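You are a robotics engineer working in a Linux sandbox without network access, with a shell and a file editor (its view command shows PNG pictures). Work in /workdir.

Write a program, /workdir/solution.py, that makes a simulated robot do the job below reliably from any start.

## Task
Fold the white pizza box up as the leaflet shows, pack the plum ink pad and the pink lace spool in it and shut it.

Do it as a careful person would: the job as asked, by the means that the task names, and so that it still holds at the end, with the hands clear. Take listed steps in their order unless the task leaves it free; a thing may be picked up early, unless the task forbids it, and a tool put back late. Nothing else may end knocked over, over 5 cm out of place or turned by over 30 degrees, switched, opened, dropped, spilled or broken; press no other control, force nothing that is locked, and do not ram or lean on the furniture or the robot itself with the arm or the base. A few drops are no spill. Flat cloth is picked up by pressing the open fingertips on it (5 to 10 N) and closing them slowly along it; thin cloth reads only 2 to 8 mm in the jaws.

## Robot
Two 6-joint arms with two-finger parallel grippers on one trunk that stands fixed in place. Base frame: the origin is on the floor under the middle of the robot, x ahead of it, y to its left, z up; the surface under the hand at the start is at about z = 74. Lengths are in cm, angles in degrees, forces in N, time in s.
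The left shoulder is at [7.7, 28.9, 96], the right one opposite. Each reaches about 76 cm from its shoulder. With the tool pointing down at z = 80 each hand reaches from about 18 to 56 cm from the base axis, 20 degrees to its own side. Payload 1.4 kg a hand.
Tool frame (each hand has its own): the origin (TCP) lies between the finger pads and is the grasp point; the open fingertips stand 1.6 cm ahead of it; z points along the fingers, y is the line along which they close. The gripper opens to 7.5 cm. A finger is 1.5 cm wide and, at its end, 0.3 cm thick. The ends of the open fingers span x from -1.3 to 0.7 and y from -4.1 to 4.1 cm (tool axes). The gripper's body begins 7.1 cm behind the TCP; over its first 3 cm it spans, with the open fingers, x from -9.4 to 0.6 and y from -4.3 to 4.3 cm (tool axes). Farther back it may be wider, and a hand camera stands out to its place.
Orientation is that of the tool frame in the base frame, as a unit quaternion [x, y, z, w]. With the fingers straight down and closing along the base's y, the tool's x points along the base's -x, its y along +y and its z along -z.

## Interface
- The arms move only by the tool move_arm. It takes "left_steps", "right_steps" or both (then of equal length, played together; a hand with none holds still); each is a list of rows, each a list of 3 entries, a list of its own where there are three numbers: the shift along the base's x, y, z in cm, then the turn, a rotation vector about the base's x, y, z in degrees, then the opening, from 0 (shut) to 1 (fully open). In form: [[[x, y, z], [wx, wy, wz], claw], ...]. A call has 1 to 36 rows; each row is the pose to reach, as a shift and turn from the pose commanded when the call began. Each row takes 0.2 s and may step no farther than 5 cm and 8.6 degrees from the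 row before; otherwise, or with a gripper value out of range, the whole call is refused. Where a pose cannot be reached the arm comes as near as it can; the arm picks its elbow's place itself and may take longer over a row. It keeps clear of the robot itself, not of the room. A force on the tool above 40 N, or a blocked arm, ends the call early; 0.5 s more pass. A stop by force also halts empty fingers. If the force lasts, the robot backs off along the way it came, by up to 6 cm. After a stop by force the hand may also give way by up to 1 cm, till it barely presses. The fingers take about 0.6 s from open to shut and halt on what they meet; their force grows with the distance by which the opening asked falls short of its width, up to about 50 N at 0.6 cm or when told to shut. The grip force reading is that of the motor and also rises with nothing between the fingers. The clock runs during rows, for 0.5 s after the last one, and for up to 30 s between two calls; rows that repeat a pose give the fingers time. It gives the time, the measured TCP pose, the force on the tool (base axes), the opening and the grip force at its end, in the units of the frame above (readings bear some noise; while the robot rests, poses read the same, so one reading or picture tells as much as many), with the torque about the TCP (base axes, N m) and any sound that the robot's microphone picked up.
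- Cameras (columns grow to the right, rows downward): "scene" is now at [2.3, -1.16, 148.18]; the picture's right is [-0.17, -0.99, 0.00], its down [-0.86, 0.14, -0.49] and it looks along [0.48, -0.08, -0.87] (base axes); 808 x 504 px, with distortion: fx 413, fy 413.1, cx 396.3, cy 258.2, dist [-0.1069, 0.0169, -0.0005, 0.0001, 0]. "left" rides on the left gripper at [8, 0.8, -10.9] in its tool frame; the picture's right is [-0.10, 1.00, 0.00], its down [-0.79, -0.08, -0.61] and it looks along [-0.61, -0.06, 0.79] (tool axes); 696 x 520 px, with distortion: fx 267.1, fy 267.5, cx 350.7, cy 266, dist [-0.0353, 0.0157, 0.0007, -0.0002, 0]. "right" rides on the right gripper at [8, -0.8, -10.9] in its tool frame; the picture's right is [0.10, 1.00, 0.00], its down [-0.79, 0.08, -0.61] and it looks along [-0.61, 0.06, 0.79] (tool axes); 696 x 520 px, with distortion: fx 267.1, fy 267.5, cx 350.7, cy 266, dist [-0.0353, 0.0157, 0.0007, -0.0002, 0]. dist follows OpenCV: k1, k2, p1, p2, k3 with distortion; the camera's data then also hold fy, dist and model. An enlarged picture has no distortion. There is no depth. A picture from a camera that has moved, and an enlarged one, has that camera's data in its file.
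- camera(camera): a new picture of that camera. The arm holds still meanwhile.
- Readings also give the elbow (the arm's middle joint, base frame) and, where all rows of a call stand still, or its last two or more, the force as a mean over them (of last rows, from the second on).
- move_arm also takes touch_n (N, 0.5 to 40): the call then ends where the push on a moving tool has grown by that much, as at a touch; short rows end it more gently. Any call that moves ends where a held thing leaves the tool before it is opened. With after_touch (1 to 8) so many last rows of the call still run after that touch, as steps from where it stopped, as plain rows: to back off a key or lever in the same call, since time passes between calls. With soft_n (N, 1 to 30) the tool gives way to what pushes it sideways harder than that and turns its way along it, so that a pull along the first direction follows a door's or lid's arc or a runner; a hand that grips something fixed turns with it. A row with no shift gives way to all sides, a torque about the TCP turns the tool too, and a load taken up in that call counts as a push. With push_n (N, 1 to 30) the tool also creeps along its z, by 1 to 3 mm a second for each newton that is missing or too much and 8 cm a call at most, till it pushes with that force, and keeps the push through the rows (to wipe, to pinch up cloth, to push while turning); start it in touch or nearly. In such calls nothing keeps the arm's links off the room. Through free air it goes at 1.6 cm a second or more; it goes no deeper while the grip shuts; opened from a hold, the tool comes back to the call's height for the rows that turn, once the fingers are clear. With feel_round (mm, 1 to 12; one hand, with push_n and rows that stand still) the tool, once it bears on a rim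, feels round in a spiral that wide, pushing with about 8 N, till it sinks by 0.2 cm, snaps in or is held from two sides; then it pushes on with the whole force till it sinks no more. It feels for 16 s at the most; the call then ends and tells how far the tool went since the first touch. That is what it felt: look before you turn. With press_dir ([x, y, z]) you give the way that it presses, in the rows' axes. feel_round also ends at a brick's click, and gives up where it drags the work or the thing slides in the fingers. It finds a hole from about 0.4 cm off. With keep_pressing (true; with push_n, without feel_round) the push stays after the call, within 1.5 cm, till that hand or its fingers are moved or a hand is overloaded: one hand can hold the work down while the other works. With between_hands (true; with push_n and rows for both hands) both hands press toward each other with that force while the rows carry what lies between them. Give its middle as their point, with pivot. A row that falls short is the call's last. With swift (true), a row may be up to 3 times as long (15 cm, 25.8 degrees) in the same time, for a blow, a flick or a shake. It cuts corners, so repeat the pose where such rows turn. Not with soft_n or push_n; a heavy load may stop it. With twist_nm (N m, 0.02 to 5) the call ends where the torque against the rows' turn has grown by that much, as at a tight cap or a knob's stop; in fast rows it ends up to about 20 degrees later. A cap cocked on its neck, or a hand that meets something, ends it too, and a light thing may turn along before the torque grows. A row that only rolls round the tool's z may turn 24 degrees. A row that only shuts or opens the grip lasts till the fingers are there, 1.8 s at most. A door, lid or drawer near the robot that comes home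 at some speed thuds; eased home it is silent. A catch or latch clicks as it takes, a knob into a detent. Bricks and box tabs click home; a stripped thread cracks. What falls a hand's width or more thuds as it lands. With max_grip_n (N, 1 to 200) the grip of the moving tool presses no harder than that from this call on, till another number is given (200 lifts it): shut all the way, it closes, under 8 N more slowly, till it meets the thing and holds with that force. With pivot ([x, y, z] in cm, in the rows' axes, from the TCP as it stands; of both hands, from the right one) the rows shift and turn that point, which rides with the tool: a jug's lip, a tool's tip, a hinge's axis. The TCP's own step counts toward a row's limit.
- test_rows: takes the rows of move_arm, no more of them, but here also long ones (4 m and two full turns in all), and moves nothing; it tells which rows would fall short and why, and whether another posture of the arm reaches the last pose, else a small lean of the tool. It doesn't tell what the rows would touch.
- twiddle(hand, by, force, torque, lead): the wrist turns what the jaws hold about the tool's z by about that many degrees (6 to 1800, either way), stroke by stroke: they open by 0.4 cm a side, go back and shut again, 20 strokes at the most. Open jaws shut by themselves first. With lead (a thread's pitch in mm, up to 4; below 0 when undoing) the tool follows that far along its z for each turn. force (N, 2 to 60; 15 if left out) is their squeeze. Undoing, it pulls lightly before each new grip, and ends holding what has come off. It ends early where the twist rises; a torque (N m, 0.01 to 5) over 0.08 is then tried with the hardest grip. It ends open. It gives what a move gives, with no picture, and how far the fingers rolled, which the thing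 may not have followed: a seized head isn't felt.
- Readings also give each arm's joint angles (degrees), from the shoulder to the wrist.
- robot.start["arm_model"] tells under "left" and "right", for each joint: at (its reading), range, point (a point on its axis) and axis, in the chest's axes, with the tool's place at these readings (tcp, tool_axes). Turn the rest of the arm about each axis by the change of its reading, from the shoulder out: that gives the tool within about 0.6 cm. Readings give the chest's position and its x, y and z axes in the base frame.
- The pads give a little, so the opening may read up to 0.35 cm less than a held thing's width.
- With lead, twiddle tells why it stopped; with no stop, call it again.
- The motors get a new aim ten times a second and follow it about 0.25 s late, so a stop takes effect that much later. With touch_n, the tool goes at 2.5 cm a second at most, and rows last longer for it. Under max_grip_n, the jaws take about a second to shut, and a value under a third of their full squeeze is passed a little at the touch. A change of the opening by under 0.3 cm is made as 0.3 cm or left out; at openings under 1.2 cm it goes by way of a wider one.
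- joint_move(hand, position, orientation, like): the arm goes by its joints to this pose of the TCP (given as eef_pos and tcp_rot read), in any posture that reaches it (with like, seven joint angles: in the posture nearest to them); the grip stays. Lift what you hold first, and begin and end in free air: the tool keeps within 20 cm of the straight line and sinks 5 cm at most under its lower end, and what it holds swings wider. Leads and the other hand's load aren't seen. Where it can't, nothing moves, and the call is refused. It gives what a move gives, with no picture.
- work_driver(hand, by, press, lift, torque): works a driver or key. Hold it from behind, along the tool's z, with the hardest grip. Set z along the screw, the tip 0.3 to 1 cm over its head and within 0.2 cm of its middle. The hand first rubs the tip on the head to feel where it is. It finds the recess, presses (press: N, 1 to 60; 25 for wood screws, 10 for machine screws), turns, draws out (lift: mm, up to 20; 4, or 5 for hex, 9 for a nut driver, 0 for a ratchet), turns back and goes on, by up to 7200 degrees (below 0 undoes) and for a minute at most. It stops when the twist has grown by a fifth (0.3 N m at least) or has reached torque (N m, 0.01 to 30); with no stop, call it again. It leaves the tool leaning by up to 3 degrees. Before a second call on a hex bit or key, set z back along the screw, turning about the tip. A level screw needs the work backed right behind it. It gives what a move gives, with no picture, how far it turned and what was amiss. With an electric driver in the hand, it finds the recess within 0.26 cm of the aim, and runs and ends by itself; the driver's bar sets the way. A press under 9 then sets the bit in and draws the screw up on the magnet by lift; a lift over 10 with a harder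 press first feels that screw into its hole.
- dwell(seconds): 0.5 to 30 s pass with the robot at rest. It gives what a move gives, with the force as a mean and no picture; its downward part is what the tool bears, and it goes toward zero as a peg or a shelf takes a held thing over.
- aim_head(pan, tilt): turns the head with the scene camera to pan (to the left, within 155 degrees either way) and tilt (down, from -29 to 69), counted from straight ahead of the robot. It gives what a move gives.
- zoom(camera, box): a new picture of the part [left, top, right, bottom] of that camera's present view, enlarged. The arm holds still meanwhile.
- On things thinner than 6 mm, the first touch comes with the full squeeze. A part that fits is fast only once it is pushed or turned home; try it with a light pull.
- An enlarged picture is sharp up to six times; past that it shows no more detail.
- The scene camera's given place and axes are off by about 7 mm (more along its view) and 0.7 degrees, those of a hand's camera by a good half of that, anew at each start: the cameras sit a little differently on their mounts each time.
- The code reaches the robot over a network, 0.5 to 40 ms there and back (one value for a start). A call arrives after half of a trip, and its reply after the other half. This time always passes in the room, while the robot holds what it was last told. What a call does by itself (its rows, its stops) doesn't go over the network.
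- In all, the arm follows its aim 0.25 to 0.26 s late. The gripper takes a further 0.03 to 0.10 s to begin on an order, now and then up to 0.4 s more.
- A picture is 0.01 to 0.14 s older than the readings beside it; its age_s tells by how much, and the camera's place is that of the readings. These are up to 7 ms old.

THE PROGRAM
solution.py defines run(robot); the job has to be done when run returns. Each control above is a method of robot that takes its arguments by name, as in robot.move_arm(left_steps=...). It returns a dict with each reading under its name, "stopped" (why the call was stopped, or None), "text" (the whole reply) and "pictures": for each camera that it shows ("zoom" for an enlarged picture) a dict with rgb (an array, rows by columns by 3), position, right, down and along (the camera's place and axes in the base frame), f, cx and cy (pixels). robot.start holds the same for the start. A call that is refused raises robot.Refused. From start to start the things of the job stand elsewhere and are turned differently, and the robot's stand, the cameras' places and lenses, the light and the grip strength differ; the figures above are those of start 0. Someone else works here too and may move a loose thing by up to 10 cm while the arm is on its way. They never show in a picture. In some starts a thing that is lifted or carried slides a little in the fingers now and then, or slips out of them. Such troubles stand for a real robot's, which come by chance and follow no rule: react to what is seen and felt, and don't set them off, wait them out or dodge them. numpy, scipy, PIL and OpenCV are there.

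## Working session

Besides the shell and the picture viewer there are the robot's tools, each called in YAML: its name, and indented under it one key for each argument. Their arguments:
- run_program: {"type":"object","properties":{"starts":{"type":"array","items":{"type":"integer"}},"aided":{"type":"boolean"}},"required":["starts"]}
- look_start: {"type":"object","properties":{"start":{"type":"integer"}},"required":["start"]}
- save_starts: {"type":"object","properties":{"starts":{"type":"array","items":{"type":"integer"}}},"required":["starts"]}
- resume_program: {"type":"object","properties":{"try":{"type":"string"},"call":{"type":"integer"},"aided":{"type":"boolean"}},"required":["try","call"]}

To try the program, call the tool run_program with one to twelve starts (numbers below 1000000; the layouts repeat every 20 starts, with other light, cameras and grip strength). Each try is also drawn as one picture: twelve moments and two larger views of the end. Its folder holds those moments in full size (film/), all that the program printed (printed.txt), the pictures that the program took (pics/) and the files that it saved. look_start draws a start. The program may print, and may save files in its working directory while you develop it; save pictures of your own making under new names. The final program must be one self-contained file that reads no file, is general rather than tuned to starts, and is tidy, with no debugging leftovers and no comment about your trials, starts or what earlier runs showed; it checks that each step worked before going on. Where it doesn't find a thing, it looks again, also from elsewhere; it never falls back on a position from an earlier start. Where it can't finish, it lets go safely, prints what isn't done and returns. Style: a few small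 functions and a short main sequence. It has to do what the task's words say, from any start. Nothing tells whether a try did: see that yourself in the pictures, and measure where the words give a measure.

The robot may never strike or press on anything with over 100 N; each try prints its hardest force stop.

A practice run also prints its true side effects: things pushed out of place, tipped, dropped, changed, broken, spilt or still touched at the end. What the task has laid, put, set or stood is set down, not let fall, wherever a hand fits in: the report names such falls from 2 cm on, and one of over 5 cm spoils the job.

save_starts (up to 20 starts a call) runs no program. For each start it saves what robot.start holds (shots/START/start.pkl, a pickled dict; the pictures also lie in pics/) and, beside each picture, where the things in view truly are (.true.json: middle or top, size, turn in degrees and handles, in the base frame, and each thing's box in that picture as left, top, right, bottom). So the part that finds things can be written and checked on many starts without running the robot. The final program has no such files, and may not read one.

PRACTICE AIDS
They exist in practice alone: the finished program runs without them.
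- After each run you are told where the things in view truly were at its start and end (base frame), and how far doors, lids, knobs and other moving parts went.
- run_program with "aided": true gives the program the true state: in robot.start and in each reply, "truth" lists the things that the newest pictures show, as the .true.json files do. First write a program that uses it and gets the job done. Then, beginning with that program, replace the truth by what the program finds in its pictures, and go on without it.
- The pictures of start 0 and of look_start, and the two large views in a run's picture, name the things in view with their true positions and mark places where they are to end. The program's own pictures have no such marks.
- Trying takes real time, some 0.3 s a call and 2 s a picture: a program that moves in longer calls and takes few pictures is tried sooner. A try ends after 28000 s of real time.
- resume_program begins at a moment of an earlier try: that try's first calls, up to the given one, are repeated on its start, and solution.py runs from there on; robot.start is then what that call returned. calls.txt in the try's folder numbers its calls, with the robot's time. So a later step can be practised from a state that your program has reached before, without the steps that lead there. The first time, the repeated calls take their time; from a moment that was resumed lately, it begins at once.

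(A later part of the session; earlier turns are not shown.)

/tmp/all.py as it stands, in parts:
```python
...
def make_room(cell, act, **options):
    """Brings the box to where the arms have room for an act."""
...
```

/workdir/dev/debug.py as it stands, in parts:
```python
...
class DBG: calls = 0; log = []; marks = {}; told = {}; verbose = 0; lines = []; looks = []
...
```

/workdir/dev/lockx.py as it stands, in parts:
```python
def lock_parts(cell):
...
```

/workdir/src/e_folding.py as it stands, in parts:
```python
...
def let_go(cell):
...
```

```bash
cd /workdir && cat dev/lockx.py; echo ------; cat dev/x9.py; echo ------; cat dev/bm.py; echo -----; cat dev/b.py; echo ----; cat dev/x3.py; echo
```

```text
def lock_parts(cell):
    def at(v, w, opening, tilt, force=(0, 0), u=-4.5, part=HEEL):
        R, outer = facing(180, np.interp(tilt, (10, 50), (-25, -5)), tilt, Y)
        return cell.way((u, v, w), R, opening, outer, (0, *force), part)
    def show(tag):
        A = true_angles(cell); tip, f = cell.feel("left", PALM)
        print(tag, "w%.2f g%.0f |%.0f" % (cell.width("left"), cell.reply["left_grip_force"], np.linalg.norm(cell.reply["left_wrist_force"])), np.round(cell.box[1].T @ f), "/".join(f"{A[k]:.1f}" for k in ("front", "top", "inner") if k in A), "tilt", true_place(cell)[3] if true_place(cell) is not None else "", "CLICK" if cell.clicks else "")
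    def press(inward, *stops, split=True):
        for group in ([[s] for s in stops] if split else [stops]):
            cell.go("left", [at(8.04, w, opening, 0, (-inward, -down), 6.3, PALM) for w, opening, down in group for _ in range(4)], cm=0.6); show(group[-1])
    def sweep_over():
        sweep = ((3.3, 4.7, 62, (-10, -4)), (3.3, 4.5, 45, (-8, -7)), (3.3, 4.1, 30, (-7, -8)), (3.3, 3.7, 15, (-7, -8)),
                 (3.2, 3.4, 0, (-7, -8)), (2.7, 3.3, 0, (-7, -8)), (2.2, 3.0, 0, (-7, -8)))
        hold_down(cell, "right", -1.5, -3.5, 36, (0, 4, -15), -24, 140)
        cell.go("left", cell.swing("left", at(22, 8, 4, 56)) + [at(20, 2.2, 4, 62)], max_grip_n=200)
        cell.go("left", [at(15.5, 2.2, 4, 62, (-1, 0)), at(12, 2.9, 4.4, 62, (-4, 0)), at(9.5, 3.3, 4.7, 62, (-6, -1))], cm=0.8)
        for _ in range(4):
            cell.go("left", [at(8.04, *stop) for stop in sweep for _ in range(2)], cm=0.8, deg=5); show("sweep")
            if cell.miss("left", at(8.04, *sweep[-1])) < 1.4: break
            cell.wait(3)
            cell.go("left", [at(8.6, *stop[:3], (-2, 0)) for stop in sweep[-2::-1]], cm=1.2)
    return at, show, press, sweep_over
------
def lock_parts(cell):
    def at(v, w, opening, tilt, force=(0, 0), u=-4.5, part=HEEL):
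        R, outer = facing(180, np.interp(tilt, (10, 50), (-25, -5)), tilt, Y)
        return cell.way((u, v, w), R, opening, outer, (0, *force), part)
    def show(tag):
        A = true_angles(cell); tip, f = cell.feel("left", PALM)
        print(tag, "w%.2f g%.0f |%.0f" % (cell.width("left"), cell.reply["left_grip_force"], np.linalg.norm(cell.reply["left_wrist_force"])), np.round(cell.box[1].T @ f), "/".join(f"{A[k]:.1f}" for k in ("front", "top", "inner") if k in A), "tilt", true_place(cell)[3] if true_place(cell) is not None else "", "CLICK" if cell.clicks else "")
    def press(inward, *stops, split=True):
        for group in ([[s] for s in stops] if split else [stops]):
            cell.go("left", [at(8.04, w, opening, 0, (-inward, -down), 6.3, PALM) for w, opening, down in group for _ in range(4)], cm=0.6); show(group[-1])
    def sweep_over():
        sweep = ((3.3, 4.7, 62, (-10, -4)), (3.3, 4.5, 45, (-8, -7)), (3.3, 4.1, 30, (-7, -8)), (3.3, 3.7, 15, (-7, -8)),
                 (3.2, 3.4, 0, (-7, -8)), (2.7, 3.3, 0, (-7, -8)), (2.2, 3.0, 0, (-7, -8)))
        hold_down(cell, "right", -1.5, -3.5, 36, (0, 4, -15), -24, 140)
        cell.go("left", cell.swing("left", at(22, 8, 4, 56)) + [at(20, 2.2, 4, 62)], max_grip_n=200)
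        cell.go("left", [at(15.5, 2.2, 4, 62, (-1, 0)), at(12, 2.9, 4.4, 62, (-4, 0)), at(9.5, 3.3, 4.7, 62, (-6, -1))], cm=0.8)
        for _ in range(4):
            cell.go("left", [at(8.04, *stop) for stop in sweep for _ in range(2)], cm=0.8, deg=5); show("sweep")
            if cell.miss("left", at(8.04, *sweep[-1])) < 1.4: break
            cell.wait(3)
            cell.go("left", [at(8.6, *stop[:3], (-2, 0)) for stop in sweep[-2::-1]], cm=1.2)
    return at, show, press, sweep_over
def experiment(cell):
    DBG.verbose = 0
    make_room(cell, partial(roll_front, attempt=0))
    at, show, press, sweep_over = lock_parts(cell)
    sweep_over()
    press(6, (5.3, 3, 12), (5.15, 2.6, 19), (5.3, 2.6, 5), split=False)
    press(1, (5.3, 2.6, 4), split=False)
    let_go(cell)
    with suppress(Stopped):
        press(1, (5.4, 2.2, 1), (5.5, 1.6, 0), (5.5, 0.85, 0), (5.5, 0.85, 0), split=False)
        press(1, (5.3, 0.85, 9), (5.15, 0.85, 16), (5.05, 0.85, 24), (5.05, 1.3, 24), split=False)
        for F in (26, 30, 34):
            for opening in (1.3, 0.95, 1.3, 0.9, 1.3):
                if not cell.clicks: press(3, (5.0, opening, F), (5.0, opening, F), split=False)
            if not cell.clicks: cell.wait(8); show("waited")
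------
#!/usr/bin/env python3
"""bm.py exp.py tag run1 run2 ...: like b.py with several states, chosen by the time"""
import sys,glob,pickle,base64,zlib
src=''.join(open(f).read() for f in sorted(glob.glob('/workdir/src/*.py')))+open('/workdir/dev/debug.py').read()
src=src.replace("if STATE: restore(cell, base64.b64decode(STATE))","restore(cell, base64.b64decode(STATES[min(STATES, key=lambda t: abs(t - robot.start['t']))]))")
S={}
for run in sys.argv[3:]:
    d=glob.glob(f'/workdir/runs/{run}')[0]
    blob=pickle.load(open(d+'/marks.pkl','rb'))[sys.argv[2]]; n=pickle.loads(zlib.decompress(blob))['calls']
    t=[r['t'] for k,_,_,_,r in pickle.load(open(d+'/log.pkl','rb'))[0] if k==n][0]
    S[t]=base64.b64encode(blob); print(run,'resume call',n,'t',t)
src+=f'STATES={S!r}\n'+open('/workdir/dev/'+sys.argv[1]).read()
compile(src,'solution.py','exec'); open('/workdir/solution.py','w').write(src)
-----
#!/usr/bin/env python3
"""b.py exp.py [rundir tag]: src + dev layer + experiment -> solution.py"""
import sys,glob,pickle,base64,zlib
src=''.join(open(f).read() for f in sorted(glob.glob('/workdir/src/*.py')))+open('/workdir/dev/debug.py').read()
state=None
if len(sys.argv)>2:
    blob=pickle.load(open(glob.glob(f'/workdir/runs/{sys.argv[2]}')[0]+'/marks.pkl','rb'))[sys.argv[3]]
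    state=base64.b64encode(blob); print('resume call',pickle.loads(zlib.decompress(blob))['calls'],len(state))
src+=f'STATE={state!r}\n'+open('/workdir/dev/'+sys.argv[1]).read()
compile(src,'solution.py','exec'); open('/workdir/solution.py','w').write(src)
----
def experiment(cell):
    DBG.verbose=-1
    try: prepare(cell); do_job(cell); print("ALL DONE", DBG.calls)
    except Unfinished as why: withdraw(cell); print("UNFINISHED", why, DBG.calls)
```

```bash
cd /workdir && ls runs | tail -30; for d in runs/108*; do echo == $d; cat $d/printed.txt | tail -40; done; cat dev/lockcmp.py
```

```text
094_start20
094_start29
094_start32
094_start38
095_start31
095_start44
096_start33
096_start35
096_start48
096_start57
097_start33
097_start35
097_start45
097_start46
098_start40
098_start41
098_start42
098_start50
098_start52
098_start66
099_start40
100_start40
101_start40
102_start50
103_start40
104_start40
105_start50
106_start40
107_start40
108_start40
== runs/108_start40
sweep w3.25 g11 |29 [  6.  -9. -28.] 91.2/60.6/54.9 tilt 0.0 
sweep w3.02 g5 |13 [  5.  -9. -11.] 90.5/66.4/75.4 tilt 0.0 
(5.3, 2.6, 5) w2.66 g5 |7 [ 2. -5. -1.] 89.1/73.3/78.1 tilt 0.0 
(5.3, 2.6, 4) w2.63 g4 |4 [ 2. -0.  1.] 89.1/73.1/78.8 tilt 0.0 
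(5.5, 0.85, 0) w0.90 g20 |4 [0. 0. 1.] 90.0/69.1/110.9 tilt 0.0 
(5.05, 1.3, 24) w1.26 g0 |23 [  0.  -2. -22.] 89.9/69.5/108.9 tilt 0.0 
(5.0, 1.3, 26) w1.26 g0 |25 [  0.  -4. -24.] 89.9/69.5/108.9 tilt 0.0 
(5.0, 0.95, 26) w0.98 g5 |25 [  1.  -3. -23.] 89.9/69.5/108.9 tilt 0.0 
(5.0, 1.3, 26) w1.26 g0 |26 [  0.  -3. -25.] 89.9/69.5/108.8 tilt 0.0 
(5.0, 0.9, 26) w0.98 g4 |25 [  1.  -2. -23.] 89.8/69.6/108.8 tilt 0.0 
(5.0, 1.3, 26) w1.26 g0 |24 [  0.  -3. -24.] 89.9/69.6/108.8 tilt 0.0 
waited w1.26 g0 |25 [  0.  -3. -24.] 89.8/69.6/108.6 tilt 0.0 
(5.0, 1.3, 30) w1.26 g0 |29 [  1.  -4. -27.] 89.8/69.7/108.5 tilt 0.0 
(5.0, 0.95, 30) w1.01 g4 |28 [  1.  -2. -27.] 89.8/69.7/108.5 tilt 0.0 
(5.0, 1.3, 30) w1.26 g0 |29 [  1.  -3. -26.] 89.8/69.7/108.5 tilt 0.0 
(5.0, 0.9, 30) w0.84 g48 |31 [  2.  -2. -20.] 89.9/70.3/109.8 tilt 1.0 
(5.0, 1.3, 30) w1.23 g0 |29 [  2.  -2. -18.] 90.5/88.6/90.5 tilt 0.0 CLICK
calls 354 real 182s
import sys,glob,pickle,numpy as np
exec(open('/workdir/dev/load.py').read().split('\n')[0]) if 0 else None
NAMES={"front wall":"f","wall top":"t","inner wall":"i"}
for d in sorted(sum((glob.glob(f'/workdir/runs/{p}*') for p in sys.argv[1:]),[])):
    try: log,_=pickle.load(open(d+'/log.pkl','rb'))
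    except Exception as e: continue
    out=[]
    for n,control,where,aim,r in log:
        if where.startswith('press<roll') or where.startswith('roll_front'):
            t=r.get('truth') or []; T={x['name'].replace('white pizza box ',''):x for x in (t['things'] if isinstance(t,dict) else t)}
            if control!='move_arm' or 'left the tool' in (r['stopped'] or ''): continue
            out.append(('P' if where[0]=='p' else 's')+f"{np.linalg.norm(r['left_wrist_force']):.0f}w{r['left_width']:.1f}:"+'/'.join(f"{T[k]['now']:.0f}" for k in NAMES if k in T)+('*' if 'click' in r['text'] else '')+('!' if r['stopped'] else ''))
    if out: print(d[-11:],' '.join(out[2:-1][:16]))
```

```bash
cd /workdir && cat src/b_seeing.py src/d_survey.py src/f_packing.py
```

```text
# ---------------------------------------------------------------- seeing

class Camera:
    """A picture, with the place and the lens that it was taken through."""

    def __init__(self, picture):
        self.image = cv2.GaussianBlur(picture["rgb"].astype(np.float32), (0, 0), 0.8) + 1
        self.p = np.array(picture["position"], float)
        left, _, right = np.linalg.svd(np.column_stack([picture[axis] for axis in ("right", "down", "along")]))
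        self.R = left @ right
        self.f = np.array([picture["f"], picture.get("fy", picture["f"])], float)
        self.c = np.array([picture["cx"], picture["cy"]], float)
        self.dist = np.array(picture.get("dist", np.zeros(5)), float)

    def at(self, p, R):
        other = copy.copy(self)
        other.p, other.R = p, R
        return other

    def nudged(self, x, centre):
        R = turn(x[3:])
        return self.at(centre + R @ (self.p - centre) + x[:3], R @ self.R)

    def pixels(self, points):
        d = (np.asarray(points) - self.p) @ self.R
        xy = d[..., :2] / np.maximum(d[..., 2:], 0.1)
        r2 = np.minimum((xy**2).sum(-1, keepdims=True), 4.0)
        k1, k2, p1, p2 = self.dist[:4]
        skew = 2 * xy[..., :1] * xy[..., 1:] * [p1, p2] + (r2 + 2 * xy**2) * [p2, p1]
        return self.c + self.f * (xy * (1 + k1 * r2 + k2 * r2**2) + skew)

    def on_level(self, pixels, z):
        K = np.array([[self.f[0], 0, self.c[0]], [0, self.f[1], self.c[1]], [0, 0, 1]])
        xy = cv2.undistortPoints(np.array(pixels, float).reshape(-1, 1, 2), K, self.dist).reshape(-1, 2)
        rays = np.column_stack([xy, np.ones(len(xy))]) @ self.R.T
        return self.p + rays * ((z - self.p[2]) / rays[:, 2:])

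    def whiteness(self):
        return 2 * self.image[..., 2] / (self.image[..., 0] + self.image[..., 1])

    def dark(self, share):
        brightness = self.image.max(2)
        return (brightness < share * np.percentile(brightness[::4, ::4], 90)).astype(np.uint8)

    def from_above(self, image):
        """The image laid on the table, in the cells of GRID."""
        return cv2.remap(image, self.pixels(GRID).astype(np.float32), None, cv2.INTER_LINEAR)


CELL = 0.5
GRID = np.dstack([*np.meshgrid(np.arange(10, 90, CELL), np.arange(-65, 65, CELL), indexing="ij"), np.full((160, 260), TABLE)])


def sample(image, pixels):
    return map_coordinates(image, [pixels[..., 1], pixels[..., 0]], order=1, cval=np.nan)


def fill(canvas, polygons, value):
    for polygon in np.clip(polygons, -2000, 4000):
        cv2.fillPoly(canvas, [np.round(16 * polygon).astype(np.int32)], value, shift=4)
    return canvas


def climb(score, x, directions, steps):
    """Pattern search for the greatest score."""
    best = score(x)
    for step in steps:
        for _ in range(10):
            before = best
            for direction in directions:
                for trial in (x + step * direction, x - step * direction):
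                    value = score(trial)
                    if value > best:
                        x, best = trial, value
                        break
            if best == before:
                break
    return x, best


def cut_edges(length, clear):
    """The blank's cut edges in short pieces: panel number, both ends and outward normal of each."""
    outlines = [np.array(panel[3], np.float32) for panel in PANELS.values()]
    pieces = []
    for number, outline in enumerate(outlines):
        for a, b in zip(outline, np.roll(outline, -1, 0)):
            normal = unit([(b - a)[1], (a - b)[0]])
            stops = np.linspace(a, b, int(np.linalg.norm(b - a) / length) + 1)
            for start, end in zip(stops, stops[1:]):
                beyond = [tuple(map(float, (start + end) / 2 + d * normal)) for d in clear]
                if all(cv2.pointPolygonTest(other, point, False) < 0 for other in outlines for point in beyond):
                    pieces.append((number, [[*start, 0], [*end, 0]], [*normal, 0]))
    return [np.array(column) for column in zip(*pieces)]


CUT_PANEL, CUT_ENDS, CUT_NORMAL = cut_edges(0.9, (0.1, 0.35))
_, RIM_ENDS, RIM_NORMAL = cut_edges(0.5, (0.15, 0.5, 0.9))
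FACES = np.array([[(u, v, 0) for u, v in (panel[3] + panel[3][-1:] * 12)[:12]] for panel in PANELS.values()])
SLOTS = np.array([[(s * u, v, CARD) for u, v in ((3, 7), (6.5, 7), (6.5, 7.5), (3, 7.5))] for s in SIDE])


def skin_of(box, angles):
    """Points all over the card."""
    R, t = (np.array(column) for column in zip(*folded(angles).values()))
    edges = np.hstack(np.linspace(FACES, np.roll(FACES, 1, axis=1), 14))
    flat = np.hstack(np.linspace(edges, (FACES.min(1) + FACES.max(1))[:, None] / 2, 3, endpoint=False))
    return np.unique((flat @ R.transpose(0, 2, 1) + t[:, None]).reshape(-1, 3).round(1), axis=0) @ box[1].T + box[0]


def drawn(cam, box, angles, canvas):
    """Marks on the canvas where the camera would see level faces of the card (1), steep ones (2) and cut edges (4)."""
    cam = cam.at(box[1].T @ (cam.p - box[0]), box[1].T @ cam.R)
    R, t = (np.array(column) for column in zip(*folded(angles).values()))
    half = CARD / 2 * R[:, None, :, 2]
    faces = FACES @ R.transpose(0, 2, 1) + t[:, None]
    steep = R[:, 2, 2] * np.sign(((cam.p - t) * R[:, :, 2]).sum(1)) < 0.4
    both_faces = cam.pixels(np.stack([faces + half, faces - half], axis=1))
    for panel in np.argsort(faces[..., 2].min(1) + faces[..., 2].max(1)):
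        fill(canvas, both_faces[panel], 1 + int(steep[panel]))
    ends = CUT_ENDS @ R[CUT_PANEL].transpose(0, 2, 1) + t[CUT_PANEL, None]
    middle, eye = (ends.mean(1) - t[:, None]) @ R, (cam.p - t[:, None]) @ R
    share = middle[..., 2:] / (middle[..., 2:] - eye[..., 2:] + 1e-9)
    hit = (middle + share * (eye - middle))[..., :2]
    covered = (hit > FACES.min(1)[:, None, :2]) & (hit < FACES.max(1)[:, None, :2]) & (share > 0.003) & (share < 1)
    facing_eye = ((eye[CUT_PANEL, 0] - CUT_ENDS[:, 0]) * CUT_NORMAL).sum(1) > 0
    strips = np.hstack([ends + half[CUT_PANEL], (ends - half[CUT_PANEL])[:, ::-1]])
    shown = cam.pixels(np.vstack([strips[facing_eye & ~covered.all(2).any(0)], SLOTS]))
    return cv2.fillPoly(canvas, list(np.round(16 * np.clip(shown, -2000, 4000)).astype(np.int32)), 4, shift=4)


def hidden_by_robot(cam, arms):
    mask = cv2.dilate(cv2.morphologyEx(cam.dark(0.4), cv2.MORPH_OPEN, np.ones((7, 7))), np.ones((7, 7)))
    for arm in arms:
        for point in np.vstack([np.linspace(a, b, 12) for a, b in zip(arm.points[1:4], arm.points[2:5])]):
            depth = (point - cam.p) @ cam.R[:, 2]
            if depth > 10:
                cv2.circle(mask, tuple(map(int, cam.pixels(point))), int(7.5 * cam.f[0] / depth), 1, -1)
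    return mask > 0


def card_evidence(cam, hidden, white):
    """1 where the picture is as white as card, -1 where it shows wood or a cut edge, 0 where unknown."""
    return np.where(hidden, 0, np.clip((cam.whiteness() / white - 0.9) / 0.045, -1, 1)).astype(np.float32)


def edge_evidence(cam):
    """Near 1 on thin brown lines, such as the card's cut edges."""
    lines = cv2.morphologyEx(cam.image[..., 0] / (cam.image[..., 2] + 8), cv2.MORPH_TOPHAT, np.ones((9, 9)))
    return cv2.GaussianBlur(np.clip((lines - 0.05) / 0.2, 0, 1), (0, 0), 1.2)


def flat_template(yaw, size=150):
    faces = (FACES @ turn(yaw * UP).T)[..., 1::-1]
    return fill(np.zeros((size, size), np.uint8), faces / CELL + size // 2, 1)


def find_blank(cam, hidden):
    """How well the flat blank's shape is found (up to 1), how white it is there, and its place."""
    found = []
    for white in (0.88, 0.94, 1.0, 1.06):
        padded = cv2.copyMakeBorder(cam.from_above(card_evidence(cam, hidden, white)), 75, 75, 75, 75, cv2.BORDER_CONSTANT, value=0)
        for yaw in range(-60, 61, 3):
            inside = flat_template(yaw)
            around = cv2.dilate(inside, np.ones((9, 9))) - inside
            template = (inside / inside.sum() - around / around.sum()).astype(np.float32) / 2
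            _, best, _, (column, row) = cv2.minMaxLoc(cv2.matchTemplate(padded, template, cv2.TM_CCORR)[:-1, :-1])
            found.append((best, white, (*GRID[row, column, :2], yaw)))
    return max(found)


def search_box(cam, faces, backdrop, place, angles):
    """Where round this place the box's drawing covers the most card."""
    def cover(x):
        return faces[drawn(cam, box_at(*x), angles, backdrop.copy()) == 1].sum()

    shifts = np.arange(-12, 13, 3)
    return max((place + (x, y, yaw) for x in shifts for y in shifts for yaw in range(-30, 31, 15)), key=cover)


def fit_box(cam, faces, backdrop, place, angles, free):
    """Shifts the box and bends its free creases till its drawing agrees best with the picture."""
    def drawing(x, canvas):
        return drawn(cam, box_at(*x[:3]), {**angles, **dict(zip(free, x[3:]))}, canvas)

    def score(x, edge_weight):
        marks = drawing(x, backdrop.copy())
        agreement = [cv2.mean(image, marks & mark)[0] * cv2.countNonZero(marks & mark) for mark, image in gains.items()]
        return np.dot(agreement, (1, 1, edge_weight)) - trust @ np.minimum(abs(x - guess)[3:], 40)

    def refined(x, edge_weights):
        for edge_weight in edge_weights:
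            merit = partial(score, edge_weight=edge_weight)
            for bend in bends:
                trials = x + np.outer(np.arange(-150, 151, 3), bend)
                x = max([x, *(trial for trial in trials if (lowest < trial[3:]).all() and (trial[3:] < highest).all())], key=merit)
            x, best = climb(merit, x, shifts + [10 * bend for bend in bends], (0.3, 0.12, 0.05))
        return x, best

    guess = np.r_[place, [angles[name] for name in free]]
    trust = np.array([15 if name == "far" else 3 for name in free])    # the far side looks much the same at 15 and at 50 degrees
    gains = {1: faces, 2: np.maximum(faces, -0.15), 4: edge_evidence(cam) * (faces != 0)}   # steep faces take on the table's colour
    axes, lowest = np.eye(len(guess)), np.array([-75 if "ear" in name else -8 for name in free])
    highest = np.array([100 if name in ("back", "lid") else 125 for name in free])
    shifts = [axes[0], axes[1], 4 * axes[2], 4 * axes[2] - 0.45 * axes[0]]
    bends = list(axes[3:]) + [axes[3 + i] - axes[3 + j] for i, a in enumerate(free) for j, b in enumerate(free) if PANELS[b][0] == a]
    shifted, _ = climb(partial(score, edge_weight=0), guess, shifts, (2, 0.7, 0.25))
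    nearby = np.arange(-6, 7) * 0.45
    nudged = max((guess + x * axes[0] + y * axes[1] for x in nearby for y in nearby), key=partial(score, edge_weight=9))
    x, _ = max(refined(shifted, (0, 4, 9)), refined(nudged, (4, 9)), key=lambda result: result[1])
    covered = faces[drawing(x, np.zeros_like(backdrop)) == 1]
    return x[:3], dict(zip(free, x[3:])), covered.sum() / (abs(covered).sum() + 1)


def fit_flat(cam, centre, box, reaches, cm, deg):
    """Moves the camera about centre till the flat blank's rim lies on the picture's edges.

    Returns the camera, how firmly the picture holds it, and the number of rim points that fit.
    """
    points, normals = (RIM_ENDS.mean(1) + CARD * UP) @ box[1].T + box[0], RIM_NORMAL @ box[1].T
    dark = cv2.dilate(cam.dark(0.3), np.ones((5, 5))).astype(np.float32)
    x, prior = np.zeros(6), np.repeat([1 / cm, 1 / deg], 3) ** 2
    for reach in reaches:
        now = cam.nudged(x, centre)
        at = now.pixels(points)
        out = (now.pixels(points + 0.05 * np.cross(UP, normals)) - at)[:, ::-1] * [1, -1]
        out *= np.sign(((now.pixels(points + 0.05 * normals) - at) * out).sum(1))[:, None]
        out /= np.linalg.norm(out, axis=1, keepdims=True) + 1e-9
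        line = at[:, None] + out[:, None] * np.arange(-reach, reach + 0.1, 0.25)[:, None]
        image, gap = (250 * cam.whiteness(), 2) if reach > 4 else (cam.image[..., 2], 1)
        step = np.nan_to_num(sample(image, line - gap * out[:, None]) - sample(image, line + gap * out[:, None]))
        step[sample(dark, line) > 0] = 0
        ok = (step.max(1) > 10) & ((points - now.p) @ now.R[:, 2] > 0.45 * np.linalg.norm(points - now.p, axis=1))
        found = line[np.arange(len(points)), step.argmax(1)][ok]

        def miss(y):
            return ((cam.nudged(y, centre).pixels(points[ok]) - found) * out[ok]).sum(1)

        scale = max(0.5, reach / 4)
        for _ in range(4):
            r = miss(x)
            J = np.column_stack([(miss(x + 1e-3 * axis) - r) / 1e-3 for axis in np.eye(6)])
            weight = 1 / (1 + (r / scale) ** 2) / (4 * scale) ** 2
            firmness = J.T @ (J * weight[:, None])
            x = x - np.linalg.solve(firmness + np.diag(prior), J.T @ (weight * r) + prior * x)
    return cam.nudged(x, centre), firmness, int((abs(miss(x)) < 1).sum())


def finger_corners(cam, read, width):
    """The two fingertips' corners in the tool frame and in the hand camera's picture."""
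    points, pixels = TIP + np.outer([-1, 1], (width / 2 + 0.12) * Y), []
    for x, y in (cam.pixels(read[0] + points @ read[1].T) - 20).astype(int):
        grey = cv2.resize(cam.image[y:y + 48, x:x + 40].mean(2), None, fx=6, fy=6, interpolation=cv2.INTER_CUBIC)
        _, labels = cv2.connectedComponents((grey < (np.percentile(grey, 3) + np.median(grey[:40])) / 2).astype(np.uint8))
        rows, columns = np.nonzero(labels == np.bincount(labels[-1], minlength=2)[1:].argmax() + 1)
        if not len(rows):
            return None
        pixels.append([x + (columns[rows < rows.min() + 15].mean() + 0.5) / 6 - 0.5, y + rows.min() / 6 - 0.5])
    return points, np.array(pixels)


Item = namedtuple("Item", "name hand rim height width keep_off colour")
PAD = Item("plum ink pad", "left", np.array([(u * 2.4, v * 3.4, 0) for u in (-1, 1) for v in (-1, 1)]), 1.7, 5.0, 37.0,
           lambda r, g, b: (b > 1.2 * g) & (r > 1.15 * g) & (b > 0.85 * r))
SPOOL = Item("pink lace spool", "right", np.array([(*cs(a), 0) for a in range(0, 360, 20)]) * 2.7, 1.8, 5.4, 28.0,
             lambda r, g, b: (r > 1.3 * g) & (b > 0.9 * g) & (b < 1.22 * g) & (r > 1.12 * b))


def patches(cam, colour):
    """Convex outlines of what may have this colour, be the light warm or cold."""
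    for cast in (0.94, 1.0, 1.06):
        mask = (colour(*(cam.image * [cast, 1, 1 / cast]).transpose(2, 0, 1)) & (cam.image.max(2) > 30)).astype(np.uint8)
        mask = cv2.morphologyEx(cv2.morphologyEx(mask, cv2.MORPH_OPEN, np.ones((2, 2))), cv2.MORPH_CLOSE, np.ones((5, 5)))
        hulls = (cv2.convexHull(contour) for contour in cv2.findContours(mask, cv2.RETR_EXTERNAL, cv2.CHAIN_APPROX_SIMPLE)[0])
        yield from (hull.astype(np.float32) for hull in hulls if cv2.contourArea(hull) > 150)


def find_item(cam, item, near=None):
    """The place (x, y, yaw) of an item that lies flat, from the patch of its colour; None if unseen."""
    def outline(x):
        rim = item.rim @ turn(x[2] * UP).T + [x[0], x[1], TABLE]
        return cv2.convexHull(cam.pixels(np.vstack([rim, rim + item.height * UP])).astype(np.float32))

    def overlap(x):
        mine = outline(x)
        both = cv2.intersectConvexConvex(mine, patch)[0]
        return both / (cv2.contourArea(mine) + cv2.contourArea(patch) - both + 1e-6)

    found = [(0.0, None)]
    for patch in patches(cam, item.colour):
        x, y, _ = cam.on_level(patch.mean(0), TABLE + item.height / 2)[0]
        start = max((np.array([x, y, yaw]) for yaw in range(-90, 90, 15)), key=overlap)
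        if overlap(start) > 0.4 and (near is None or math.dist((x, y), near[:2]) < 14):
            found.append(climb(overlap, start, np.diag([1, 1, 15]), (0.5, 0.2, 0.08, 0.03))[::-1])
    fit, place = max(found, key=lambda pair: pair[0])
    return place if fit > 0.79 else None


# ---------------------------------------------------------------- getting to know the room and the arms

# Poses of the left hand for looking at the blank: x and y from its middle, height, azimuth, lean, tilt.
VIEWS = ((-6, 8, 13, 170, -5, 0), (-6, 12, 10, 150, 0, 15), (-8, 8, 8, 120, 35, -10), (0, 12, 8, 82, 35, 10), (-2, 8, 11, 82, 0, -45),
         (-10, -8, 9, 82, 35, -20), (2, -10, 8, 82, 30, -10), (-2, -12, 10, 105, 35, 30), (0, 14, 11, 150, 20, 50), (2, 16, 11, 180, 5, 50),
         (0, 10, 8, 210, 35, 10), (0, 8, 8, 225, 20, -10), (-2, 0, 11, 225, -5, 45), (-8, -10, 8, 220, 5, 0))


def survey(cell):
    """Finds the blank and takes it as the measure of where the head's camera truly is."""
    cell.park(*HANDS)
    for pan, tilt in ((5, 63), (0, 68), (18, 56), (-18, 56)):
        cell.call("aim_head", pan=pan, tilt=tilt)
        cell.eye = Camera(cell.call("camera", camera="scene")["pictures"]["scene"])
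        fit, cell.white, place = find_blank(cell.eye, cell.hidden(cell.eye))
        if fit > 0.55:
            break
    else:
        return False
    cell.box = box_at(*place)
    map_table(cell)
    cell.look()
    cam, _, _ = fit_flat(cell.picture(corners(cell.box, {})), cell.box[0], cell.box, (8, 4, 2, 2), 0.8, 0.8)
    cell.eye = cell.eye.at(cam.p, cam.R)
    map_table(cell)
    return True


def map_table(cell):
    """Maps the tall white things that stand beyond the blank, and where the table is bare."""
    outline = (FACES @ cell.box[1].T + cell.box[0] - GRID[0, 0])[..., 1::-1] / CELL
    blank = cv2.dilate(fill(np.zeros(GRID.shape[:2], np.uint8), outline, 1), np.ones((5, 5))) > 0
    cell.white = np.percentile(cell.eye.from_above(cell.eye.whiteness())[blank], 65)
    white = cell.eye.from_above(cell.evidence(cell.eye))
    red, green, _ = cell.eye.from_above(cell.eye.image).transpose(2, 0, 1) + 1
    redness, x = red / green, GRID[..., 0]
    beyond = (x > cell.box[0][0] + 8) & ~blank & (white > 0) & (redness < np.median(redness[blank]) + 0.07)
    solid = cv2.morphologyEx(cv2.morphologyEx(beyond.astype(np.uint8), cv2.MORPH_CLOSE, np.ones((3, 3))), cv2.MORPH_OPEN, np.ones((17, 17)))
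    _, labels = cv2.connectedComponents(solid)
    tall = solid * np.isin(labels, labels[x > 75])    # what is tall hides the table far behind it
    cell.obstacles = cv2.morphologyEx(tall, cv2.MORPH_CLOSE, np.ones((1, 31)))
    cell.distances = CELL * (cv2.distanceTransform(1 - cell.obstacles, cv2.DIST_L2, 5) - cv2.distanceTransform(cell.obstacles, cv2.DIST_L2, 5))
    wood = (white < 0) & (redness < np.median(redness[white < 0]) + 0.08)
    cell.bare = CELL * cv2.distanceTransform(cv2.medianBlur((wood | blank).astype(np.uint8), 3), cv2.DIST_L2, 5)
    on_table = np.median(cell.bare[:, abs(GRID[0, :, 1]) < 25], axis=1) > 2
    cell.table_edge = min(corners(cell.box, {})[:, 0].min(), x[on_table, 0].min(initial=99) - 2)


def sight_of_blank(cell, hand, cam, read, reaches):
    """What a picture from the hand tells of its camera's true place; None if the blank's rim is not found."""
    model, q = cell.model[hand], joints(hand, *read)
    centre = model.tool(q)[0]
    seen, firmness, hits = fit_flat(model.camera(cam, read), centre, cell.box, reaches, reaches[0] / 12, reaches[0] / 6)
    spread = np.linalg.inv(firmness + 1e-3 * np.eye(6)) + np.diag(np.repeat([0.08, 0.12], 3) ** 2)
    return (cam, read, q, seen, centre, np.linalg.cholesky(np.linalg.inv(spread)).T) if hits > 40 else None


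def calibrate(cell, hand):
    """Learns how far the arm's readings are off by looking at the flat blank from several sides."""
    model, s = cell.model[hand], SIGN[hand]
    middle = np.array([np.clip(cell.box[0][0], 37, 44), cell.box[0][1] / 2 - 3 + 3 * (s > 0), 0])
    pictures, fingertips, sights = [], [], []
    for x, y, w, azimuth, lean, tilt in VIEWS:
        way = way_in(WORLD, middle + (x, s * y, w), attitude(s * azimuth, lean, s * tilt), OPEN)
        with suppress(Stopped):
            cell.go(hand, cell.swing(hand, way) + [way] * 2, cm=4.5, deg=8.4)
        cam, read = Camera(cell.call("camera", camera=hand)["pictures"][hand]), cell.read(hand)
        pictures.append((cam, read))
        tips = finger_corners(cam, read, cell.width(hand))
        fingertips += [(cam, read, *tips)] if tips else []
        sights += filter(None, [sight_of_blank(cell, hand, cam, read, (50, 30, 16, 8, 4, 2)[min(2 * len(sights), 2):])])
        model.learn(fingertips, sights)
    cell.park(hand)
    sights = list(filter(None, (sight_of_blank(cell, hand, cam, read, (8, 4, 2)) for cam, read in pictures)))
    misfit = model.learn(fingertips, sights)
    return cell.look() < 0.3 and len(sights) > len(VIEWS) // 2 and np.median(abs(misfit)) < 1.5


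# ---------------------------------------------------------------- the items

SPOTS = {PAD.name: (2.6, 2.1), SPOOL.name: (-2.6, -3.8)}
LANE = ((-16.5, -32.0), (-16.0, -5.0))     # the way past the lid
GRIP_HEIGHT = 0.4


def top_of(item, place):
    return item.rim @ turn(place[2] * UP).T + [*place[:2], TABLE + item.height]


def in_box_frame(cell, points):
    return (points - cell.box[0]) @ cell.box[1]


def is_packed(cell, item, place):
    """Whether the item lies in the tray, clear of where the wings and the flap come down."""
    u, v, _ = in_box_frame(cell, top_of(item, place)).T
    return abs(u).max() < 7.4 and v.min() > -8.2 and v.max() < 6.2


def hand_view(cell, hand):
    cam = Camera(cell.call("camera", camera=hand)["pictures"][hand])
    return cell.model[hand].camera(cam, cell.read(hand))


def views(cell, item):
    """Pictures of the item's side of the table, then of the rest of it, then from the hands."""
    s = SIGN[item.hand]
    for sides in ((12 * s, 52 * s), (-22, 22), (-12 * s, -52 * s)):
        yield cell.picture(np.array([(x, y, TABLE) for x in (22, 62) for y in sides]))
    for hand, way in (("left", cell.way((0, 4, 15), attitude(90, 10), OPEN)),
                      (item.hand, way_in(WORLD, (36, 38 * s, 17), attitude(180, 10), OPEN))):
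        cell.go(hand, cell.swing(hand, way) + [way])
        view = hand_view(cell, hand)
        cell.park(hand)
        yield view


def locate(cell, item):
    """Finds an item, and notes it as something to keep clear of unless it lies in the tray."""
    cell.items.pop(item.name, None)
    for view in views(cell, item):
        place = find_item(view, item)
        if place is not None:
            if abs(in_box_frame(cell, top_of(item, place).mean(0))).max() > 8.6:
                cell.items[item.name] = (item, place)
            return place
    raise Stopped(f"the {item.name} is not in sight")


def in_the_way(cell):
    """Points on what stands up from the table: the box's walls, its lid and the loose items."""
    points = np.vstack([skin_of(cell.box, cell.angles), *(top_of(*known) for known in cell.items.values())])
    return np.vstack([points[points[:, 2] > TABLE + 0.7], np.zeros(3)])


def room_among(things, hand, postures, opening):
    return gap_between(spheres(hand, postures, opening), (things, 0))


def over(R, place, w, opening=0.0):
    """The pads' middle over this place, the fingertips w above the table."""
    return way_in(WORLD, np.array([*place[:2], w]) + 0.9 * R[:, 0], R, opening)


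def attitude_for(cell, item, place, opening):
    """An upright attitude in which the hand has room to come down on the item at this place."""
    def room(R):
        told = joints(hand, *cell.model[hand].order(over(R, place, 1)))
        descent = [joints(hand, *over(R, place, w)[:2]) for w in (GRIP_HEIGHT, 2.5, 5, 8)]
        return min(within_limits(told).min() / 24, room_among(things, hand, descent, opening), 0.5)

    hand, things = item.hand, in_the_way(cell)
    own, turns = ((place[2] + 90) % 180 - 90, (90, 270)) if item is PAD else (0, (90, 120, 150, 60, 180, 30))
    return max((attitude(own + SIGN[hand] * more, 0, tilt) for tilt in (0, 5, -5, 10, -10) for more in turns), key=room)


def way_up(cell, hand, way):
    """Way points up from this one to where the hand can swing past the box to its parking place."""
    things, rest, ways = in_the_way(cell), joints(hand, *parked(hand)[:2]), []
    for up in (7, 10, 13, 16, 20):
        ways.append(cell.in_reach(hand, way._replace(p=way.p + up * UP)))
        if room_among(things, hand, np.linspace(joints(hand, *ways[-1][:2]), rest, 16), way.opening) > 2:
            break
    return ways


def pick(cell, item):
    """Grips an item, after a close look at it. Returns its place and the hand's attitude."""
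    hand, place = item.hand, locate(cell, item)
    cell.items.pop(item.name, None)
    for _ in range(4):
        R = attitude_for(cell, item, place, OPEN)
        down = way_up(cell, hand, over(R, place, 1, OPEN))[::-1]
        cell.go(hand, cell.swing(hand, down[0]) + down + [over(R, place, 5.3, OPEN)] * 2)
        before, place = place, find_item(hand_view(cell, hand), item, place)
        if place is None:
            raise Stopped(f"the {item.name} is gone")
        if math.dist(place[:2], before[:2]) < 1.5:
            break
    if item is PAD:
        R = turn(((place[2] - before[2] + 90) % 180 - 90) * UP) @ R
    cell.go(hand, [over(R, place, w, OPEN) for w in (3.5, GRIP_HEIGHT, GRIP_HEIGHT)], cm=1)
    cell.go(hand, [over(R, place, GRIP_HEIGHT)] * 7, max_grip_n=14)
    cell.check_grip(hand, item.name, item.width)
    return place, R


def low_route(cell, item, stops, first, last):
    """Way points along these stops, just high enough to clear what is in the way; the hand turns from first to last."""
    hand, things, ways = item.hand, in_the_way(cell), []
    places = np.vstack([np.linspace(a, b, int(math.dist(a, b) / 1.5) + 2) for a, b in zip(stops, stops[1:])])
    rolls = np.linspace(*(joints(hand, *over(R, place, 1)[:2])[5] for R, place in ((first, stops[0]), (last, stops[-1]))), len(places))
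    for place, roll in zip(places, rolls):
        R = links(hand, np.r_[joints(hand, *over(first, place, 1)[:2])[:5], roll]).R
        below = things[np.linalg.norm(things[:, :2] - place, axis=1) < item.rim.max() + 2.8, 2] - TABLE
        w = below.max(initial=np.interp(place[0], (26, 30), (4.8, 2))) + 1.3 + GRIP_HEIGHT    # higher near the trunk
        while w < 20 and room_among(things, hand, [joints(hand, *over(R, place, w)[:2])], item.width) < 1.2:
            w += 1
        ways.append(over(R, place, w))
    return ways + [over(last, stops[-1], w)]


def bring(cell, item, start, R, stops, end, level):
    """Carries the item that is held from start by the stops to end, and sets it down there."""
    hand, opening, cell.in_hand = item.hand, item.width + 1.3, item
    last = over(attitude_for(cell, item, end, opening), end, GRIP_HEIGHT + level)
    cell.go(hand, low_route(cell, item, [start[:2], *stops, end[:2]], R, last.R), cm=2)
    cell.check_grip(hand, item.name, item.width)
    cell.go(hand, [last._replace(p=last.p + 0.8 * UP)], cm=1.5)
    cell.check_grip(hand, item.name, item.width)
    cell.go(hand, [last._replace(force=-3 * UP)] * 2, cm=0.4)
    loose, cell.in_hand = last._replace(opening=opening), None
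    cell.go(hand, [loose] * 4 + way_up(cell, hand, loose), cm=2)
    cell.park(hand)


def put_aside(cell, item):
    """Moves an item that lies where the blank is to be folded to a bare spot beside that."""
    start, R = pick(cell, item)
    x, y = GRID[..., 0], SIGN[item.hand] * GRID[..., 1]
    merit = np.minimum(cell.bare, 6) - 0.03 * abs(x - start[0]) - abs(y - item.keep_off - 6) / 4
    merit[(x > 52) | (x < max(cell.table_edge + 4, 28))] -= 9
    bring(cell, item, start, R, [], np.array([*GRID[np.unravel_index(merit.argmax(), merit.shape)][:2], 0]), 0)


def try_packing(cell):
    """The poses that packing passes through; the weight of the item keeps them over the table."""
    for item in (PAD, SPOOL):
        stops = [(*stop, 6) for stop in LANE if item is SPOOL] + [(*SPOTS[item.name], 1)]
        cell.go(item.hand, [cell.way(stop, attitude(90 * SIGN[item.hand]), OPEN, force=-4 * UP) for stop in stops])
        cell.park(item.hand)


def pack(cell, item):
    cell.in_hand = None
    start, R = pick(cell, item)
    u, v, _ = in_box_frame(cell, top_of(item, start).mean(0))
    stops = [*(LANE[int(u < -12):] if v < -9 else ()), SPOTS[item.name]]
    *stops, end = ((cell.box[0] + cell.box[1] @ (*stop, 0))[:2] for stop in stops)
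    bring(cell, item, start, R, stops, np.array([*end, place_of(cell.box)[2]]), CARD)
```

```bash
cd /workdir && cat > dev/x9.py <<'EOF'
EOF
cat dev/lockx.py > dev/x9.py; cat >> dev/x9.py <<'EOF'
def experiment(cell):
    DBG.verbose = 0
    make_room(cell, partial(roll_front, attempt=0))
    at, show, press, sweep_over = lock_parts(cell)
    sweep_over()
    press(6, (5.3, 3, 12), (5.15, 2.6, 19), (5.3, 2.6, 5), split=False)
    press(1, (5.3, 2.6, 4), split=False)
    let_go(cell)
    for narrowest, hardest in ((0.85, 24), (0.85, 28), (0.8, 31)):
        with suppress(Stopped):
            press(1, (5.4, 2.2, 1), (5.5, 1.6, 0), (5.5, narrowest, 0), (5.5, narrowest, 0), split=False)
            press(1, (5.3, narrowest, 9), (5.15, narrowest, 16), (5.05, narrowest, hardest), (5.05, narrowest, hardest), (5.05, 1.3, hardest), split=False)
            for opening in (0.7, 0.5):
                if not cell.clicks:
                    press(3, (5.0, opening, hardest + 3), (5.0, opening, hardest + 3), split=False)
                    press(3, (5.0, 1.3, hardest + 3), (5.0, 1.3, hardest + 3), split=False)
            if cell.clicks:
                press(1, (5.05, 1.8, 27), (5.05, 1.8, 27), (5.3, 1.8, 6), split=False)
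        if cell.clicks: break
EOF
python3 dev/bm.py x9.py "raise the front wall" 098_start40 098_start50 098_start52
```

```text
098_start40 resume call 311 t 750.8
098_start50 resume call 364 t 895.3
098_start52 resume call 300 t 717.4
```

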